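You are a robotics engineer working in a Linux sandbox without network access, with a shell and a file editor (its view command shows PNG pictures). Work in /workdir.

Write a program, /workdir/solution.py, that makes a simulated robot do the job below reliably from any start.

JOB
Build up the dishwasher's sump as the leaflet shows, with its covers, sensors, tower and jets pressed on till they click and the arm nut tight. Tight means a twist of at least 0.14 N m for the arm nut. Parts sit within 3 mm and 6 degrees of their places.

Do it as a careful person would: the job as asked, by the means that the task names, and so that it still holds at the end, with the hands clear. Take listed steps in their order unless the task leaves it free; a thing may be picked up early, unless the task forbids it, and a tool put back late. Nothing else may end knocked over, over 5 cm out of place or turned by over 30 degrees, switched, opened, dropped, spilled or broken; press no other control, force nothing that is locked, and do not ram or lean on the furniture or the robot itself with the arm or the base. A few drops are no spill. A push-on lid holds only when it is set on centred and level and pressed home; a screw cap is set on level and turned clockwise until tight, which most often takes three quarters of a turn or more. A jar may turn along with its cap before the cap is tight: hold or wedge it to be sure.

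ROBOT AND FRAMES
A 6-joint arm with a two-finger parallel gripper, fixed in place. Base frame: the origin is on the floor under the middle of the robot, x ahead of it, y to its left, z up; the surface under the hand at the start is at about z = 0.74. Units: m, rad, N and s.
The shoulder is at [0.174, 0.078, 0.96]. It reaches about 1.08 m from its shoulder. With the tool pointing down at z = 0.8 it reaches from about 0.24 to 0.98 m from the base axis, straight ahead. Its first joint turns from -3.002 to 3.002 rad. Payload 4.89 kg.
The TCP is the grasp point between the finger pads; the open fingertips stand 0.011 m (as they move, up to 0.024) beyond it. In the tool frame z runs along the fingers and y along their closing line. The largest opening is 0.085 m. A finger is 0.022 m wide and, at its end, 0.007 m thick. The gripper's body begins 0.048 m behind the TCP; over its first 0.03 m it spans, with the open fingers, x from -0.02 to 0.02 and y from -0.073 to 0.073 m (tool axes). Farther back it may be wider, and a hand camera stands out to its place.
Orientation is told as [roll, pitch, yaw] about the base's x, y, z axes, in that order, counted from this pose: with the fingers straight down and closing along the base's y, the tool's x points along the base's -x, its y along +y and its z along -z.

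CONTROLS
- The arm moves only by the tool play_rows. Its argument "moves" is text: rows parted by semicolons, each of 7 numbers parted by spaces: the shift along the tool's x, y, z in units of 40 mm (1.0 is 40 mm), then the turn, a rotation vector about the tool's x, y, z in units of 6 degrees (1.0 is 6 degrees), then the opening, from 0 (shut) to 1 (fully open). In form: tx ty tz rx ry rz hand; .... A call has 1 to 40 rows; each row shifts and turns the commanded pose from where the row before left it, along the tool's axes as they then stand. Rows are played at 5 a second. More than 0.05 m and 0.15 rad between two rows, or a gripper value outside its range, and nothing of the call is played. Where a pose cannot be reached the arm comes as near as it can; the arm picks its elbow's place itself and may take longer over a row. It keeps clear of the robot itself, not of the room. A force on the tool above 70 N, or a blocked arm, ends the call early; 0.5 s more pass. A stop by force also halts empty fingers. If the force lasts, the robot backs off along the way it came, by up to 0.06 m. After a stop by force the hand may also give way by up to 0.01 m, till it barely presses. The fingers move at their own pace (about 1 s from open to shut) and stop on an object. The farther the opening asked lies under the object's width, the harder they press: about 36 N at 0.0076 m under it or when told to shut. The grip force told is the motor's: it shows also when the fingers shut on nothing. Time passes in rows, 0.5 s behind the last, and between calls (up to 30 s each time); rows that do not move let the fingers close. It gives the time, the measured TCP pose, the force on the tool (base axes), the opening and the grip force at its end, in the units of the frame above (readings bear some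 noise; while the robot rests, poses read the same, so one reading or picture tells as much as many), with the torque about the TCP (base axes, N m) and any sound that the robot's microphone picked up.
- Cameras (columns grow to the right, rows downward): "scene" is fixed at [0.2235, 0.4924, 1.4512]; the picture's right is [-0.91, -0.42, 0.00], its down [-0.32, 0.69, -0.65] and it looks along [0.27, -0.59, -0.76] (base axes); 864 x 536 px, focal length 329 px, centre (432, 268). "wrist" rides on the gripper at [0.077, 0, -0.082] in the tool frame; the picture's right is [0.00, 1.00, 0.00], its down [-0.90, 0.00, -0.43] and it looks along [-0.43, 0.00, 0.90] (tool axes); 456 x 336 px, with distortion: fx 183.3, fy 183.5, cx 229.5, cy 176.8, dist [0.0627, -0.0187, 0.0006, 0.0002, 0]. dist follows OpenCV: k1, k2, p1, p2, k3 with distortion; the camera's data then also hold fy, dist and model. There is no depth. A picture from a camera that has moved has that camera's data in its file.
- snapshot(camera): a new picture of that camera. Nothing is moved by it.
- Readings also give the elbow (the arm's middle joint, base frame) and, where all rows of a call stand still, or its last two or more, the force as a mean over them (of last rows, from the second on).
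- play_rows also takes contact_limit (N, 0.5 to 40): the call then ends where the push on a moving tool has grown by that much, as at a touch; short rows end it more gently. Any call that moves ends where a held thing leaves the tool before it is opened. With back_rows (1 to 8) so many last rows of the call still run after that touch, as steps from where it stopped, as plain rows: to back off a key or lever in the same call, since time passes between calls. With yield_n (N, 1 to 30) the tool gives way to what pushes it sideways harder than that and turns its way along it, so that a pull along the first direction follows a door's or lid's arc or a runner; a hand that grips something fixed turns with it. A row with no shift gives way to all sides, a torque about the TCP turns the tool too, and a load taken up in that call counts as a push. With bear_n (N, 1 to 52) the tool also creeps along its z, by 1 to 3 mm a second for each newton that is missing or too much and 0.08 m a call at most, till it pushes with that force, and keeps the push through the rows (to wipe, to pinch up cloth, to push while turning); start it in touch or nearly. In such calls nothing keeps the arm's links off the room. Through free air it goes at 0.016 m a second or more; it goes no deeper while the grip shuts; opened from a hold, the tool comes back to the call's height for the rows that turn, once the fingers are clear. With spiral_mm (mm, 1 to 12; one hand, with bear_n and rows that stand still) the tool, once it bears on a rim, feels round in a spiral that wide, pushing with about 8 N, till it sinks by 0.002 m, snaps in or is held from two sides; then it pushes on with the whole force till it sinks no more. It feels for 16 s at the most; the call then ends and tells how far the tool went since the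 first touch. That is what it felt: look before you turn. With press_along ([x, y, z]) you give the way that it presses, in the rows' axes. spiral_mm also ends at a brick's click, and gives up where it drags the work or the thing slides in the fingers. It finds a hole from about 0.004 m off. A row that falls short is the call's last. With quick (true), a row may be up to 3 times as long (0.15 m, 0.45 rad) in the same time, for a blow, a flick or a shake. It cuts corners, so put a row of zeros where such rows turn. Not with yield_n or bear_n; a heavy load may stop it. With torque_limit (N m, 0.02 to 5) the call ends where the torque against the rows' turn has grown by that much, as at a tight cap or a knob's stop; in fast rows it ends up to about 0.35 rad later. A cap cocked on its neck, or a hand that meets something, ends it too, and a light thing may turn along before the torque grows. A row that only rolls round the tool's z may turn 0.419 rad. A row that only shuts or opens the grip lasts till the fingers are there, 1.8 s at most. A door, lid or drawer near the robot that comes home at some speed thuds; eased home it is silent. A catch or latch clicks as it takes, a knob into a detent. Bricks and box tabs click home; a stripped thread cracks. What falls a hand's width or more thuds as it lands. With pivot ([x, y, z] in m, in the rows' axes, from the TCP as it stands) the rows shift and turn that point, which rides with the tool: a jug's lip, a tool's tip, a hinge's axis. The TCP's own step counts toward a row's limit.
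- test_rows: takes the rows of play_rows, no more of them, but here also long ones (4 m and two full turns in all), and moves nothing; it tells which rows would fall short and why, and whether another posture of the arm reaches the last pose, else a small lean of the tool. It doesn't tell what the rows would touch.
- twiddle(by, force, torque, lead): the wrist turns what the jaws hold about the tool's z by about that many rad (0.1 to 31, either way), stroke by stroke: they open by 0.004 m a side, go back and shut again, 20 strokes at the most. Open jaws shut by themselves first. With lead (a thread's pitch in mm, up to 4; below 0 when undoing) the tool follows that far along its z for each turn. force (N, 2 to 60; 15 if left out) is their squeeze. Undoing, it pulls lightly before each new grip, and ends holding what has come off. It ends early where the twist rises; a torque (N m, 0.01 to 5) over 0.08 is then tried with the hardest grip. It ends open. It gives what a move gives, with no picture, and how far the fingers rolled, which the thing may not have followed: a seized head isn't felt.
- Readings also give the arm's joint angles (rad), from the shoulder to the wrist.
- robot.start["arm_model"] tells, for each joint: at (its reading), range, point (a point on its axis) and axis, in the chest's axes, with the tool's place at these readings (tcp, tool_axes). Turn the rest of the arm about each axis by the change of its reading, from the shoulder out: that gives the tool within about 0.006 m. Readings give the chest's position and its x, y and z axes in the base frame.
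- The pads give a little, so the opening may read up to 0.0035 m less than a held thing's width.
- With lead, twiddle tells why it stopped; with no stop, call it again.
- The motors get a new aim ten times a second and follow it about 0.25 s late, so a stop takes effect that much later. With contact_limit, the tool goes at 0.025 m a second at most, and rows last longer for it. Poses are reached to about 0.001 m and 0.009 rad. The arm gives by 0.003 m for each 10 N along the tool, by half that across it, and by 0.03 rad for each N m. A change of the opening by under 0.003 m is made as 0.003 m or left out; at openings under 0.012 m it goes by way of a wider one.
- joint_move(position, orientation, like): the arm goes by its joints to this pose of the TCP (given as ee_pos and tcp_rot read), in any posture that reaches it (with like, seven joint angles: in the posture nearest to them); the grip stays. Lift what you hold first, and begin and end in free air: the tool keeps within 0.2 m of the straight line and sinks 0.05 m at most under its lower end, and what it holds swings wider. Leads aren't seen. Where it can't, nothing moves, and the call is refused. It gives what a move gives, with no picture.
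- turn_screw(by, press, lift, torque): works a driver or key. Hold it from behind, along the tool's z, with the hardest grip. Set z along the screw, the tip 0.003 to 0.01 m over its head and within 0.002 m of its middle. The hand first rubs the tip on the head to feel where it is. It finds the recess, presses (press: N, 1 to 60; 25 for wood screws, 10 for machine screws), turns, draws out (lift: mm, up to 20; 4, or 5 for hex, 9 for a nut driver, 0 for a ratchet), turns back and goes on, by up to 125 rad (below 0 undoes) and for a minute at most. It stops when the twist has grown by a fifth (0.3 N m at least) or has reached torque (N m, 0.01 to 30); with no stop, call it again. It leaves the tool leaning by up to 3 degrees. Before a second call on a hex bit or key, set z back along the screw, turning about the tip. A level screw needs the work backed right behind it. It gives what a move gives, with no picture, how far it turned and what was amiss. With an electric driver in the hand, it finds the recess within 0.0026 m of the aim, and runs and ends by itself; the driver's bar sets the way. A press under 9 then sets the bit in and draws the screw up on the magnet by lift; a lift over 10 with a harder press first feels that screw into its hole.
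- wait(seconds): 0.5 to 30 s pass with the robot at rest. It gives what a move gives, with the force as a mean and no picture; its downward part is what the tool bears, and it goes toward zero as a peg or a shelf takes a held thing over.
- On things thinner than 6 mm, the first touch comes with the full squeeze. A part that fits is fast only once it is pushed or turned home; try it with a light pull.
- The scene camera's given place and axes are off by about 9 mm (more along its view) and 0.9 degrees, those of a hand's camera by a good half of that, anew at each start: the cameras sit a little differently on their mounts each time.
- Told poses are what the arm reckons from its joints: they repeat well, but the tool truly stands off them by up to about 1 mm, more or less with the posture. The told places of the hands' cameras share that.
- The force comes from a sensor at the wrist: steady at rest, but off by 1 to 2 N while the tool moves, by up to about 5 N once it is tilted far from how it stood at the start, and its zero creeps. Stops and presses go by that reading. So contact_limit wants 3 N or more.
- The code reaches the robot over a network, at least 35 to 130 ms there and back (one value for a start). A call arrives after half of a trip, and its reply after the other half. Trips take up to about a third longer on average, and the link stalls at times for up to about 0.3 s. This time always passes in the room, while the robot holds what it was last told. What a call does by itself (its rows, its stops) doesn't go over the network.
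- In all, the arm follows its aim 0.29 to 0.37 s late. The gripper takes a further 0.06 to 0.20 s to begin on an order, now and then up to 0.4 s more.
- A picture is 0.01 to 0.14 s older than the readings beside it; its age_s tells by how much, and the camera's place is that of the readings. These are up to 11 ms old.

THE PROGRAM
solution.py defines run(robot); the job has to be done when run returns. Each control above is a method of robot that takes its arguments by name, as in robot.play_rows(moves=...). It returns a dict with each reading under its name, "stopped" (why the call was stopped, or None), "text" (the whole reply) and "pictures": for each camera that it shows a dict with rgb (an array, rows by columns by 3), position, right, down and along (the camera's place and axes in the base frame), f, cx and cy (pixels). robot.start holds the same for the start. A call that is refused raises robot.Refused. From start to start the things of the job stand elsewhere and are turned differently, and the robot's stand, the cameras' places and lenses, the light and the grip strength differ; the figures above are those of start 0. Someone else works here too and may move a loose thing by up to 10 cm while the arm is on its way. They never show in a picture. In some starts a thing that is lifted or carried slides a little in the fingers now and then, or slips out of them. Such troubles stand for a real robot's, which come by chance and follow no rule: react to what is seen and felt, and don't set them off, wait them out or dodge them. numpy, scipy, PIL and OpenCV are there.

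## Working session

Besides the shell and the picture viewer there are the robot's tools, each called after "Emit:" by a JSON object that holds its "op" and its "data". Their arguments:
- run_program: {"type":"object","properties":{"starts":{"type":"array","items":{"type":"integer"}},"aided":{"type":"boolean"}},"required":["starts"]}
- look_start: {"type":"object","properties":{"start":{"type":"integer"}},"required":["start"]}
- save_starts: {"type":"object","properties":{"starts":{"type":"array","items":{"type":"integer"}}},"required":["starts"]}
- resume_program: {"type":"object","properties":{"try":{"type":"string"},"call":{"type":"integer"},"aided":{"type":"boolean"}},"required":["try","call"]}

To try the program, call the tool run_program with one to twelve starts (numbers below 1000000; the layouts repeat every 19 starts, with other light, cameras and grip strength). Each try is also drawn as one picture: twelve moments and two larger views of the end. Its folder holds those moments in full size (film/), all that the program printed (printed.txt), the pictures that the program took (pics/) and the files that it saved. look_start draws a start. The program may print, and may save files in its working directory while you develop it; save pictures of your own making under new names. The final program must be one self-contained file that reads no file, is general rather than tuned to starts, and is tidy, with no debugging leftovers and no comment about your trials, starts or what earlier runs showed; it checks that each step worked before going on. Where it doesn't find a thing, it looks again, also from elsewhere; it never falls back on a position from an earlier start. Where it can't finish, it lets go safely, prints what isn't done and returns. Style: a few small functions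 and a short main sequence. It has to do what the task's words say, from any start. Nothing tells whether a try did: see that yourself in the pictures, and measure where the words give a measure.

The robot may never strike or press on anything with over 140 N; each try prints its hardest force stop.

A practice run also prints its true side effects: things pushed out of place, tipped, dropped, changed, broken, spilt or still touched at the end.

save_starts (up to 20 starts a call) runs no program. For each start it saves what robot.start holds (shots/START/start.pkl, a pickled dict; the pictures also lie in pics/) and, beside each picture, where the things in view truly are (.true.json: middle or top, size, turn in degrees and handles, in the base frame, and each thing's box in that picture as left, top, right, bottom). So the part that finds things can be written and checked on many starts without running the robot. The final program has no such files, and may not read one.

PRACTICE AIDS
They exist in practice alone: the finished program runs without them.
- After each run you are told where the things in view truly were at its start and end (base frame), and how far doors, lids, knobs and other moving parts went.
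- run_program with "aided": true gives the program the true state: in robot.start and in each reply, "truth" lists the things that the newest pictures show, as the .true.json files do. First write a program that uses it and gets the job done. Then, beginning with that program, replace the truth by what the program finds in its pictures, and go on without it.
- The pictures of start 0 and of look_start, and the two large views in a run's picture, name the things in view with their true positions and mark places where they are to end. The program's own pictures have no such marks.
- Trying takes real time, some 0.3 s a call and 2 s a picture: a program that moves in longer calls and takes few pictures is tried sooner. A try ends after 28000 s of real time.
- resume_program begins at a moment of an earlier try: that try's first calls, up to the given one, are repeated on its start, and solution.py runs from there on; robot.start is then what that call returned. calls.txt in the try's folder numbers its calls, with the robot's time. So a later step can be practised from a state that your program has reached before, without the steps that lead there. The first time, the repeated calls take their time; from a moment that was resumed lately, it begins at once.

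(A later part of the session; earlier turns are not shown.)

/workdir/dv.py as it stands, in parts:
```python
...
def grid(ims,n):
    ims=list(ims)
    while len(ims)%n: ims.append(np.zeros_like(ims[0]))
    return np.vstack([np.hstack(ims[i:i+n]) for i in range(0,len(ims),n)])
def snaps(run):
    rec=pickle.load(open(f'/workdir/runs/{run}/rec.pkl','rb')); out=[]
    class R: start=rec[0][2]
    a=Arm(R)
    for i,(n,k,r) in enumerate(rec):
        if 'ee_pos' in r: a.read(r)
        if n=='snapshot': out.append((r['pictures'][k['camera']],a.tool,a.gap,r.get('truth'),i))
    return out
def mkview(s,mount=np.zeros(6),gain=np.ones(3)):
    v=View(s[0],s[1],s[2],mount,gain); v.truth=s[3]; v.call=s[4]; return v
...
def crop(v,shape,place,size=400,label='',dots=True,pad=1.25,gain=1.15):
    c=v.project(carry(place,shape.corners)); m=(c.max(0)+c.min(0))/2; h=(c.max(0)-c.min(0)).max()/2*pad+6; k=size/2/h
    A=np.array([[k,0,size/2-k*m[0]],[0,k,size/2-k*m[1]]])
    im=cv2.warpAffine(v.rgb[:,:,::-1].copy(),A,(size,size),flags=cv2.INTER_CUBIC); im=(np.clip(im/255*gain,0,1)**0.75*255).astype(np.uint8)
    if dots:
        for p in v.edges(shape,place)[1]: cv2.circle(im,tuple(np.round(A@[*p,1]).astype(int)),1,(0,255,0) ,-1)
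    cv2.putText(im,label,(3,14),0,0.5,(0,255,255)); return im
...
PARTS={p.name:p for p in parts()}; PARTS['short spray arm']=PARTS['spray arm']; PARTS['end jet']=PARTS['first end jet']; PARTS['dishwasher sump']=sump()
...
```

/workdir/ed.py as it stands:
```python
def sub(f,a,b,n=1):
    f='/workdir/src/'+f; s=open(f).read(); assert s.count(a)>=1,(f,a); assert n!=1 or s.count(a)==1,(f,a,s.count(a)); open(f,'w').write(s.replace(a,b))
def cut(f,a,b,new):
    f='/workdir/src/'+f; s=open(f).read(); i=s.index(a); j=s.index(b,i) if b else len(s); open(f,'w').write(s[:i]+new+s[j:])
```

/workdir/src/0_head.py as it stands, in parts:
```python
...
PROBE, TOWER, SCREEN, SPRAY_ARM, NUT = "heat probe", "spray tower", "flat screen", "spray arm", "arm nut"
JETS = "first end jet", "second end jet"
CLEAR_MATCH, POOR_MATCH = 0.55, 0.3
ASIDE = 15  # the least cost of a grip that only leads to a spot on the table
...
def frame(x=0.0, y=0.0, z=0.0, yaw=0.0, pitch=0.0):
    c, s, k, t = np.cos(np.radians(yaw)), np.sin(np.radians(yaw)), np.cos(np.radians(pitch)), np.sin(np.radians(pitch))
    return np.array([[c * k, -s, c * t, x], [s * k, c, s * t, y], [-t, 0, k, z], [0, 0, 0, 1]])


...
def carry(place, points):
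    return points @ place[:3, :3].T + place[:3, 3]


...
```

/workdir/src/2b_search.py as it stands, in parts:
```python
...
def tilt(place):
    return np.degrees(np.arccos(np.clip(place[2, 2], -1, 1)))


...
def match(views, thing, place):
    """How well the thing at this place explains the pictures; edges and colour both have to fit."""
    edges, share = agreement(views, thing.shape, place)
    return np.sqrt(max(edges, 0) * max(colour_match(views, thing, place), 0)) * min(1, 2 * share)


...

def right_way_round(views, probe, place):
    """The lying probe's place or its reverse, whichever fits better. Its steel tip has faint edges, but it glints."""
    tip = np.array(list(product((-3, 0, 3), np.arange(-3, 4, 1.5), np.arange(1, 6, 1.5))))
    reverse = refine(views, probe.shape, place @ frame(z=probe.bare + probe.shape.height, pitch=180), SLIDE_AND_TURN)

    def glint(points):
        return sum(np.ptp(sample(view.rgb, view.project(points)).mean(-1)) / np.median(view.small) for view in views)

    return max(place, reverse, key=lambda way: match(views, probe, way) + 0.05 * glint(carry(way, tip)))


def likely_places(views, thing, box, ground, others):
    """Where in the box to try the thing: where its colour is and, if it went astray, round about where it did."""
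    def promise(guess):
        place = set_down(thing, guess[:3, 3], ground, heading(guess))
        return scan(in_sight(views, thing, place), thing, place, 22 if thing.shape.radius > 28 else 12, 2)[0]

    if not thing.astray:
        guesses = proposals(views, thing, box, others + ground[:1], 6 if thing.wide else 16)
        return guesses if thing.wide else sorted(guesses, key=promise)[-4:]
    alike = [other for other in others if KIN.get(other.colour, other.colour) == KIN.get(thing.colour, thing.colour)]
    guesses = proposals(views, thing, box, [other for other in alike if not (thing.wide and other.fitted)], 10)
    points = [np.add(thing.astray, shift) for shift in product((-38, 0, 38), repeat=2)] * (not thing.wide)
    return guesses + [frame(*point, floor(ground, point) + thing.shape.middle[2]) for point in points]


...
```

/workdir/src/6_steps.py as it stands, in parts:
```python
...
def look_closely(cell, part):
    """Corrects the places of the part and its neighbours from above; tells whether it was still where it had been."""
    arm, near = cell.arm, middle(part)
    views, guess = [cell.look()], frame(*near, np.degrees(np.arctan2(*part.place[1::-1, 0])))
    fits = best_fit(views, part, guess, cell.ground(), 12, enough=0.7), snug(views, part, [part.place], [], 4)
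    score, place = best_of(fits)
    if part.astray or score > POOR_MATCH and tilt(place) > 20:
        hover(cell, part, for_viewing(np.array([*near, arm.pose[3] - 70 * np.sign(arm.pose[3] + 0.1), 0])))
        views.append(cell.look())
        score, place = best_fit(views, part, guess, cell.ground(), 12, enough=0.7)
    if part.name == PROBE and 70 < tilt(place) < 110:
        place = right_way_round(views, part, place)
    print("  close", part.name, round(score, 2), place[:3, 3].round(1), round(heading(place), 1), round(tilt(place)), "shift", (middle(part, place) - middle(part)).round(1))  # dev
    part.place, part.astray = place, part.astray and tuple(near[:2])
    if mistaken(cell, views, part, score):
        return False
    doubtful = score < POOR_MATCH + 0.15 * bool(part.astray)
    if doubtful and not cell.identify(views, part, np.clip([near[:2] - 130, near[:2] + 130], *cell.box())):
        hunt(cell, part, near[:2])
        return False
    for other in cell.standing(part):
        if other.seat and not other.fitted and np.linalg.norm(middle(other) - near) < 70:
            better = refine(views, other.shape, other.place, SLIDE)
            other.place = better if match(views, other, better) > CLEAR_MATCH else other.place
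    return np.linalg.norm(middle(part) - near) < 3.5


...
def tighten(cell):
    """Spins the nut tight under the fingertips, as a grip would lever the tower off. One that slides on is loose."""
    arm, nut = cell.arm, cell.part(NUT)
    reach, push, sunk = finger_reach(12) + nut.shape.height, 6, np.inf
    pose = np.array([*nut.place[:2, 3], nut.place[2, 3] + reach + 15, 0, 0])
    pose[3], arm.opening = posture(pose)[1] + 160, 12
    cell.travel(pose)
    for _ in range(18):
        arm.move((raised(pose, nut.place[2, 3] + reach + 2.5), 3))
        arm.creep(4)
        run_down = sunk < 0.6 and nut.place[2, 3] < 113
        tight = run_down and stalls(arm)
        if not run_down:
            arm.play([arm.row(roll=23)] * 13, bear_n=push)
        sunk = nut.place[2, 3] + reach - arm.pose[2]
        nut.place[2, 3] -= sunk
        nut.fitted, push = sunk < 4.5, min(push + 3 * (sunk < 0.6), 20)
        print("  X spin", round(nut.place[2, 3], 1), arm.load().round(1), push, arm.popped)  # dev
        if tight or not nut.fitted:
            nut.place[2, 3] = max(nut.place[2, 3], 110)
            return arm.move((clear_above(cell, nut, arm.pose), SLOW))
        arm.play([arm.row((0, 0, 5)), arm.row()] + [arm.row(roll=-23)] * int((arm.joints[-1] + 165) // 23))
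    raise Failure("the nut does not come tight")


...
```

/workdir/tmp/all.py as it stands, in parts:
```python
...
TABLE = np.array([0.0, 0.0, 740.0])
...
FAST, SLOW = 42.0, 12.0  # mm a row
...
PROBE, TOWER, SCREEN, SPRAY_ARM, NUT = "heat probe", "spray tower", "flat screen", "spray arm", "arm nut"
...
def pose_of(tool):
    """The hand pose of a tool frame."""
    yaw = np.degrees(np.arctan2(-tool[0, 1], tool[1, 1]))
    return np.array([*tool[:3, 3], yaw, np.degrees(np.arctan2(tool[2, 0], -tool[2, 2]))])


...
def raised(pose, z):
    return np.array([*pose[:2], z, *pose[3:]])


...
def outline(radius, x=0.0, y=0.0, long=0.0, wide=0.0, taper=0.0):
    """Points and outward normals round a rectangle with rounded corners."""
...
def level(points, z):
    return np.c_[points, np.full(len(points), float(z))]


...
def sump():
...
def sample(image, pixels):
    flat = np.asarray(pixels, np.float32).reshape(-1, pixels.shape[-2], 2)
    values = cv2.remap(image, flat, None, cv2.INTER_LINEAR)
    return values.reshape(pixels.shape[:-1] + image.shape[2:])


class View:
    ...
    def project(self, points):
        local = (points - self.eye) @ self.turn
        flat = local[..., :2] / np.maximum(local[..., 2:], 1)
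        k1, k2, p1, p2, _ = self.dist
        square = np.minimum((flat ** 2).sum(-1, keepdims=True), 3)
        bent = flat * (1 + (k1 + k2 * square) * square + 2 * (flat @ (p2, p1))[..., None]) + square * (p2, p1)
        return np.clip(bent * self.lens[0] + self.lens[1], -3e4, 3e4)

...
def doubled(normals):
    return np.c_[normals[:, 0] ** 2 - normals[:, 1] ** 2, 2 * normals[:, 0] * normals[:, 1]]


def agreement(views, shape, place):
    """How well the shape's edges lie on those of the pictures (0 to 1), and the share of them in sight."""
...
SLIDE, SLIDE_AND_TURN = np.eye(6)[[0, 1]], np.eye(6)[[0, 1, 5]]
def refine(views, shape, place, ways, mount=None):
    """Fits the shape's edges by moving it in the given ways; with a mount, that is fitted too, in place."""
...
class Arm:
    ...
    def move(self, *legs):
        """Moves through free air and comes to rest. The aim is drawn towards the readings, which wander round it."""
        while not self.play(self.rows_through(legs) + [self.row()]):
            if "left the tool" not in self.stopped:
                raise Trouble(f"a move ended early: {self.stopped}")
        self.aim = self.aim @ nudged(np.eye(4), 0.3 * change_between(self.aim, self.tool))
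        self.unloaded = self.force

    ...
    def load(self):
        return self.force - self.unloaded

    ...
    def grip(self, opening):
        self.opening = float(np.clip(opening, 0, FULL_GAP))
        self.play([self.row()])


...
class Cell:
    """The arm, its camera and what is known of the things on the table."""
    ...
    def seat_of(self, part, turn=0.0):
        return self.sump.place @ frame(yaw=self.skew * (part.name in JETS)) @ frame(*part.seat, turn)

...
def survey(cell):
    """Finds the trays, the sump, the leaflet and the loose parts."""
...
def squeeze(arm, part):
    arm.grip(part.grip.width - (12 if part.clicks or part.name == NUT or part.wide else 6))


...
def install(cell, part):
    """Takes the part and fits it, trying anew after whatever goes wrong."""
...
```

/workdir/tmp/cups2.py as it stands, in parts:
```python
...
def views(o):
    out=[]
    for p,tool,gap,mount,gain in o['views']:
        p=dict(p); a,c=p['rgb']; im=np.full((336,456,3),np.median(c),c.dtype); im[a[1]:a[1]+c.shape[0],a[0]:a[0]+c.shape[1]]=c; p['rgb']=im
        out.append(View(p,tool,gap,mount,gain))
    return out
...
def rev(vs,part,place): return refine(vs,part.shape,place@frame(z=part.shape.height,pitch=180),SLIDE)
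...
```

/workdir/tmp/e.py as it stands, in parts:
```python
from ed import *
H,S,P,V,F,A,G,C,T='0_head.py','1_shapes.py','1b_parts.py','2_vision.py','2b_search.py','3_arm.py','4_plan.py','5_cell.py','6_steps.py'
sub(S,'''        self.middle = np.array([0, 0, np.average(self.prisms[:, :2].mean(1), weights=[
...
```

```bash
cd /workdir; sed -n '1,151p' src/4_plan.py | grep -v '^$' | sed -n '38,140p'
```

```text
    for cost, *option in sorted(options, key=lambda option: option[0]):
        if cost >= best[0]:
            break
        more, outcome = extra(*option)
        if cost + more < best[0]:
            best = cost + more, outcome
    return best
def squared(part, yaw):
    """The part's place once pads that close across this yaw have turned it square to them."""
    x, y, z = part.place[:3, 2] @ frame(yaw=yaw)[:3, :3]
    if abs(y) > 0.9:
        return part.place
    turn = frame(yaw=yaw, pitch=np.degrees(np.arctan2(x, z)))
    spin = heading(turn.T @ part.place) if part.wide or part.period and tilt(part.place) < 1 else 0
    return centred(part, turn @ frame(yaw=spin), middle(part))
def grip_pose(part, place, band, yaw, lean, share, offset):
    """The hand's pose with that share of the band on the pads, so far off their middle, and the width there."""
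    bottom, top, width, aside = band
    turn, length = hand_frame((0, 0, 0, yaw, lean))[:3, :3], share * (top - bottom)
    along = abs(turn[:, 2] @ place[:3, 2])
    depth = length / 2 * along + 4.5 * (1 - along ** 2)
    centre = carry(place, np.array([aside, 0, top - length / 2]))
    if abs(turn[:, 1] @ place[:3, 2]) > 0.5:
        span = (carry(place, part.shape.corners) - centre) @ turn[:, 1]
        centre, width = centre + turn[:, 1] * (span.max() + span.min()) / 2, np.ptp(span)
    return np.array([*centre - turn @ (offset, 0, finger_reach(width) - depth), yaw, lean]), width
def spare_bands(part):
    """Bands that are good only for setting the part aside, each with a cost for lying off its middle."""
    if part.wide or not part.astray:
        return [(abs(band[3]) / 20, band) for band in part.spare]
    cuts = [(np.linspace(bottom, top, max(round((top - bottom) / 10), 1) + 1), 2 * radius)
            for bottom, top, radius, *rest in part.shape.prisms if not any(rest)]
    return [(abs(low + high - 2 * part.shape.middle[2]) / 12, (low, high, width, 0))
            for heights, width in cuts for low, high in zip(heights, heights[1:])]
def grip_options(part, arm, avoid):
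    """Ways to take the part, as (cost, exact, band, yaw, lean, share, offset); only an exact one leads to its seat."""
    axis, upright = part.place[:3, 2], tilt(part.place) < 1
    lying = any(abs(tilt(part.place) - pitch) < 0.1 for pitch, _ in part.shape.rests() if pitch < 120)
    known = upright or lying and not part.period
    if part.skews and (upright or part.wide):
        yaws = np.degrees(np.arctan2(*part.place[1::-1, 0])) + np.array(part.skews)
    else:
        yaws = np.degrees(np.arctan2(axis[1], axis[0])) * (not upright) + np.arange(0, 360, 15)
    holds = [(abs(offset) * 0.4 + (1 - share) * 6, part.band, share, offset) for share in (1, 0.7, 0.45)
             for offset in (0, 3.5, -3.5, 7, -7) if upright or part.wide or not part.period]
    holds += [(2 + cost + abs(offset) * 0.4, band, 1, offset) for cost, band in spare_bands(part)
              for offset in (0, 6, -6)]
    for yaw in wrap(yaws):
        askew = abs(axis @ frame(yaw=yaw)[:3, 1])
        by_ends, failures = askew > 0.9 and known, sum(abs(wrap(yaw - tried, 180)) < 20 for tried in avoid)
        leans = [0] * int(by_ends) if askew > 0.4 else range(-40, 41, 10) if axis[2] > 0.94 else range(-45, 61, 5)
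        for lean, (cost, band, share, offset) in product(leans, holds):
            exact = known and askew < 0.02 and band is part.band
            cost += abs(wrap(yaw - arm.pose[3])) / 90 + abs(yaw) / 180 + max(0.1 * lean, -0.2 * lean) * (axis[2] > 0.94)
            cost += 6 * failures + 15 * askew * (not by_ends) + ASIDE * (not exact)
            yield cost, exact, band, yaw, lean, share, offset
def choose_grip(part, arm, things, goals, avoid):
    """The best way to take the part and set it at one of the goals (cost, place, home), clear of the things."""
    known, places = {}, np.array([place for _, place, _ in goals])
    def set_down_cost(pose, gap, goal, home):
        if not reachable(pose):
            return np.inf, None
        key = tuple(pose.round(1))
        if key not in known:
            known[key] = tightness(clearance(things, pose, gap))
        return known[key], (goal, home)
    def grip_cost(exact, band, yaw, *stance):
        place = squared(part, yaw)
        pose, width = grip_pose(part, place, band, yaw, *stance)
        narrow, wide = round(width + 6), min(round(width + 13), FULL_GAP)
        if narrow > FULL_GAP or not reachable(pose) or not reachable(raised(pose, pose[2] + 60)):
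            return np.inf, None
        tight = tightness(clearance(things + [part], pose, narrow))
        if tight > 40:
            return np.inf, None
        hold, options = np.linalg.inv(hand_frame(pose)) @ place, []
        tools = places @ np.linalg.inv(hold)
        leans = np.degrees(np.arctan2(tools[:, 2, 0], -tools[:, 2, 2]))
        for i in np.flatnonzero((abs(tools[:, 2, 1]) < 0.02) & (-46 < leans) & (leans < 61)):
            (cost, goal, home), put = goals[i], pose_of(tools[i])
            screwed = home and part.name == NUT
            if (exact or not home) and not (screwed and (stance[0] or stance[2])):
                roll = abs(posture(put)[2] + 150) / 30 if screwed else abs(wrap(put[3] - yaw)) / 120 + abs(put[3]) / 240
                options.append((cost + roll - ASIDE * (not exact), put, narrow, goal, home))
        cost, outcome = cheapest(options, set_down_cost)
        roomy = tightness(clearance(things + [part], pose, wide)) < tight + 1.5
        grip = outcome and Grip(pose, width, wide if roomy else narrow, hold, *outcome)
        return tight + cost + 1.5 * (not roomy), grip
    return cheapest(grip_options(part, arm, avoid), grip_cost)[1]
```

```bash
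cd /workdir; cp -r src tmp/src_v9; python - <<'E'
from ed import *
cut('2b_search.py','def right_way_round(','def likely_places(','''def glint(view, place):
    """How much the steel tip of a probe that lies so glints; its edges are too faint to tell."""
    tip = carry(place, np.array(list(product((-3, 0, 3), np.arange(-3, 4, 1.5), np.arange(1, 6, 1.5)))))
    return np.ptp(sample(view.rgb, view.project(tip)).mean(-1)) / np.median(view.small)


def mouth(view, cup, place):
    """Above zero if the picture shows the dark, round mouth of a cup that lies so, below zero if it fails to."""
    inner, outer = cup.shape.holes[-1, 2], cup.shape.prisms[0, 2]
    rings = [level(radius * outline(inner)[1], 0) for radius in (0.6 * inner, inner, (inner + outer) / 2)]
    within, rim, around = (view.project(carry(place, ring)) for ring in rings)
    sight = view.eye - place[:3, 3]
    if sight @ place[:3, 2] > -0.3 * np.linalg.norm(sight):
        return 0.0
    along = np.roll(rim, 1, 0) - np.roll(rim, -1, 0)
    edge = -(sample(view.lines, rim) * doubled(along / np.hypot(*along.T)[:, None])).sum(1).mean()
    return edge + 0.05 - 0.5 * np.median(sample(view.rgb, within)) / np.median(sample(view.rgb, around))


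def right_way_round(views, thing, place):
    """The place or its reverse, for a lying probe or a fallen cup, whose outlines are much the same either way."""
    ways = place, refine(views, thing.shape, place @ frame(z=thing.bare + thing.shape.height, pitch=180), SLIDE)
    if thing.name == PROBE and 70 < tilt(place) < 110:
        return max(ways, key=lambda way: match(views, thing, way) + 0.05 * sum(glint(view, way) for view in views))
    if thing.astray and thing.name in CUPS:
        return max(ways, key=lambda way: sum(mouth(view, thing, way) for view in views))
    return place


''')
sub('0_head.py','CLEAR_MATCH, POOR','CUPS = "float stop", "drain cover", "valve cap", NUT, *JETS\nCLEAR_MATCH, POOR')
sub('6_steps.py','''    if part.name == PROBE and 70 < tilt(place) < 110:
        place = right_way_round(views, part, place)
''','''    place = right_way_round(views, part, place)
''')
sub('6_steps.py','''        nut.fitted, push = sunk < 4.5, min(push + 3 * (sunk < 0.6), 20)
''','''        nut.fitted = sunk < 4.5 and (push < 20 or nut.place[2, 3] < 118)
        push = min(push + 3 * (sunk < 0.6), 20)
''')
sub('6_steps.py','''            nut.place[2, 3] = max(nut.place[2, 3], 110)
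''','''            nut.place[2, 3], nut.astray = max(nut.place[2, 3], 110), tuple(pose[:2])
''')
sub('6_steps.py','''as a grip would lever the tower off. One that slides on is loose."""''','''as a grip would lever the tower off. One off the thread is loose."""''')
E
grep -n "SLIDE_AND_TURN)" tmp/src_v9/2b_search.py | head; cat > tmp/cups3.py <<'E'
import sys; sys.path.insert(0,'tmp')
from cups2 import *
F=collections.defaultdict(list)
for o in D:
    part=PARTS[o['name']]; vs=views(o); r=rev(vs,part,o['place'])
    F[o['name'][-3:]].append((round(sum(mouth(v,part,r)-mouth(v,part,o['place']) for v in vs),2),o['run'],o['call'],round(tilt(o['place']))))
for k,f in F.items(): print(k,np.median([x[0] for x in f]),sorted(f)[::-1][:4])
S={s[4]:s for s in snaps('037_start134')}; st=pickle.load(open('runs/037_start134/states.pkl','rb'))[369]
vs=[mkview(S[k],st['mount'],st['gain']) for k in sorted(S) if 365<k<=369]; nut=PARTS['arm nut']; nut.astray=(1,1)
p=frame(554.7,284.5,14.8,-155.5,90); r=rev(vs,nut,p); print([[round(mouth(v,nut,w),2) for v in vs] for w in (p,r)])
E
PYTHONPATH=$PYTHONPATH:. python tmp/cups3.py
```

```text
182:    reverse = refine(views, probe.shape, place @ frame(z=probe.bare + probe.shape.height, pitch=180), SLIDE_AND_TURN)
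nut -0.47 [(np.float64(0.63), '037_start134', 382, 0), (np.float64(0.53), '037_start130', 320, 0), (np.float64(-0.04), '019_start5', 101, 0), (np.float64(-0.06), '019_start5', 144, 0)]
jet -0.41 [(np.float64(-0.17), '027_start89', 344, 0), (np.float64(-0.18), '021_start49', 371, 0), (np.float64(-0.26), '030_start103', 367, 0), (np.float64(-0.29), '027_start60', 347, 0)]
ver -0.45 [(np.float64(-0.36), '030_start102', 83, 0), (np.float64(-0.36), '021_start45', 85, 0), (np.float64(-0.38), '037_start128', 73, 0), (np.float64(-0.4), '027_start83', 78, 0)]
top -0.44 [(np.float64(-0.35), '021_start45', 60, 0), (np.float64(-0.39), '037_start127', 69, 0), (np.float64(-0.41), '037_start132', 59, 0), (np.float64(-0.41), '037_start129', 59, 0)]
cap -0.52 [(0.0, '025_start60', 291, 69), (np.float64(-0.03), '025_start60', 90, 0), (np.float64(-0.09), '025_start60', 187, 0), (np.float64(-0.32), '021_start45', 98, 0)]
[[0.0, 0.0], [np.float64(-0.12), 0.0]]
```

```bash
cd /workdir; python - <<'E'
from ed import *
sub('2b_search.py','''    ways = place, refine(views, thing.shape, place @ frame(z=thing.bare + thing.shape.height, pitch=180), SLIDE)
''','''    reverse = place @ frame(z=thing.bare + thing.shape.height, pitch=180)
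    ways = place, refine(views, thing.shape, reverse, SLIDE_AND_TURN)
''')
E
cat > tmp/cups4.py <<'E'
from dv import *
S={s[4]:s for s in snaps('037_start134')}; st=pickle.load(open('runs/037_start134/states.pkl','rb'))[369]
vs=[mkview(S[k],st['mount'],st['gain']) for k in sorted(S) if 365<k<=369]; nut=PARTS['arm nut']; nut.astray=(1,1)
p=frame(554.7,284.5,14.8,-155.5,90); r=refine(vs,nut.shape,p@frame(z=15.3,pitch=180),SLIDE_AND_TURN)
ims=[]
for w in (p,r):
    for v in vs:
        s=v.eye-w[:3,3]; ims.append(crop(v,nut.shape,w,330,'%.2f f%.2f a%.2f'%(mouth(v,nut,w),-s@w[:3,2]/np.linalg.norm(s),agreement([v],nut.shape,w)[0]),gain=2))
cv2.imwrite('tmp/a.png',grid(ims,4))
E
PYTHONPATH=$PYTHONPATH:. python tmp/cups4.py
```

```text
(no output)
```

View /workdir/tmp/a.png

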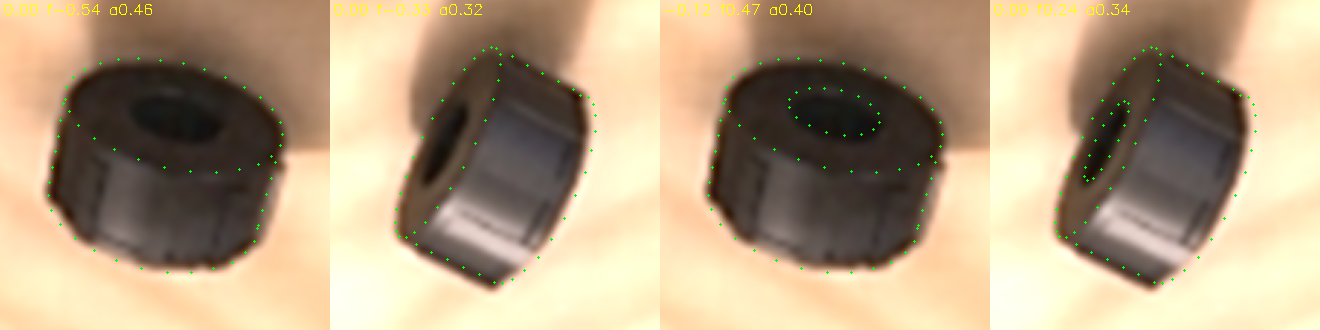

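```bash
cd /workdir; python - <<'E'
from ed import *
cut('2b_search.py','def mouth(','def right_way_round(','''def mouth(view, cup, place):
    """Above zero if the picture shows the dark, round mouth of a cup that lies so, below zero if it fails to."""
    inner, outer, sight = cup.shape.holes[-1, 2], cup.shape.prisms[0, 2], view.eye - place[:3, 3]
    if sight @ place[:3, 2] > -0.2 * np.linalg.norm(sight):
        return 0.0
    rings = np.array([level(radius * outline(inner)[1], 0) for radius in (0.6 * inner, inner, (inner + outer) / 2)])
    shifts = np.array(list(product((-1.5, 0, 1.5), repeat=2)))[:, None]
    within, rim, around = view.project(carry(place, rings))[:, None] + shifts
    along = np.roll(rim[0], 1, 0) - np.roll(rim[0], -1, 0)
    edge = -(sample(view.lines, rim) * doubled(along / np.hypot(*along.T)[:, None])).sum(-1).mean(-1)
    inside, outside = (np.median(sample(view.rgb, ring), (1, 2)) + 1 for ring in (within, around))
    return np.max(edge - 0.4 * inside / outside)


''')
E
PYTHONPATH=$PYTHONPATH:. python tmp/cups3.py | sed 's/np.float64//g'
```

```text
nut -0.38 [((0.77), '037_start134', 382, 0), ((0.5), '037_start130', 320, 0), ((0.05), '019_start5', 140, 0), ((0.02), '019_start5', 101, 0)]
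jet -0.27 [((0.04), '027_start89', 344, 0), ((0.04), '021_start49', 371, 0), ((-0.03), '030_start103', 367, 0), ((-0.07), '027_start60', 347, 0)]
ver -0.37 [((-0.25), '030_start102', 83, 0), ((-0.26), '021_start45', 85, 0), ((-0.3), '027_start83', 78, 0), ((-0.31), '037_start128', 73, 0)]
top -0.37 [((-0.3), '025_start65', 59, 0), ((-0.3), '025_start62', 59, 0), ((-0.3), '021_start45', 60, 0), ((-0.31), '037_start130', 61, 0)]
cap -0.4 [((0.04), '025_start60', 187, 0), (0.0, '025_start60', 291, 69), ((-0.04), '025_start60', 90, 0), ((-0.25), '030_start100', 87, 0)]
[[0.0, 0.0], [(0.21), (0.39)]]
```

```bash
cd /workdir; python - <<'E'
from ed import *
sub('2b_search.py','return np.max(edge - 0.4 * inside / outside)','return np.max(edge - 0.4 * inside / outside) - 0.1')
E
cat > tmp/exp9.py <<'E'

def tighten(cell): pass


def nut_truth(cell):
    r = cell.robot.snapshot(camera="wrist")
    T = {t['name']: t for t in r['truth']}
    return [(np.round(np.array(T[n]['centre']) * 1000 - TABLE), T[n]['tilt']) if n in T else (np.zeros(3), -1) for n in ('arm nut', 'spray tower')]


def run(robot):
    import time
    t0 = time.time()
    cell = Cell(robot); arm = cell.arm
    survey(cell)
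    nut = cell.part(NUT)
    for name in [TOWER, "arm bearing", SPRAY_ARM, NUT]:
        install(cell, cell.part(name))
    rng = np.random.default_rng(int(cell.gain[0] * 1e6))
    for e, h in product((1.0, 1.8, 2.5, 3.2, 4.0), (0.7, 2.0, 3.5)):
        if time.time() - t0 > 2700:
            break
        ang = np.radians(90 * rng.integers(4))
        base = pose_of(cell.seat_of(nut) @ np.linalg.inv(nut.grip.hold)); base[3] = arm.pose[3]
        arm.popped = False
        arm.move((raised(base, base[2] + 8), SLOW), (base, 4))
        squeeze(arm, nut)
        p0, popgrip = arm.pose.copy(), arm.popped
        arm.move((raised(p0, p0[2] + 5), 3))
        pull, poplift = arm.force.copy(), arm.popped
        off = arm.tool[:2, :2] @ (e * np.array([np.cos(ang), np.sin(ang)]))
        aim = np.array([*p0[:2] + off, p0[2] + h, *base[3:]])
        arm.popped = False
        arm.move((raised(aim, p0[2] + 5), 3))
        arm.move((aim, 2))
        before = (arm.pose - p0)[:3] @ arm.tool[:3, :3]
        arm.grip(nut.grip.width + 7)
        after = (arm.pose - p0)[:3] @ arm.tool[:3, :3]
        (c, tl), (tc, tt) = nut_truth(cell)
        print("  X trial", e, h, before.round(1), after[:2].round(1), "nut", (c - (*cell.sump.place[:2, 3], 128)).round(), tl, "tower", tc[2], tt, "pops", int(popgrip), int(poplift), int(arm.popped), pull.round(1))
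        arm.popped = False
        if tl != 0 and not 0 < tl < 6 or abs(c[2] - 128) > 2:
            arm.move((raised(arm.pose, 172), SLOW))
            nut.place, nut.fitted, nut.astray = cell.seat_of(nut), False, tuple(cell.sump.place[:2, 3])
            print("  X fell", nut_truth(cell)[0])
            install(cell, nut)
            print("  X refitted", nut_truth(cell)[0])
    print("X end")
E
./build.sh tmp/exp9.py
```

```text
1917 solution.py
```

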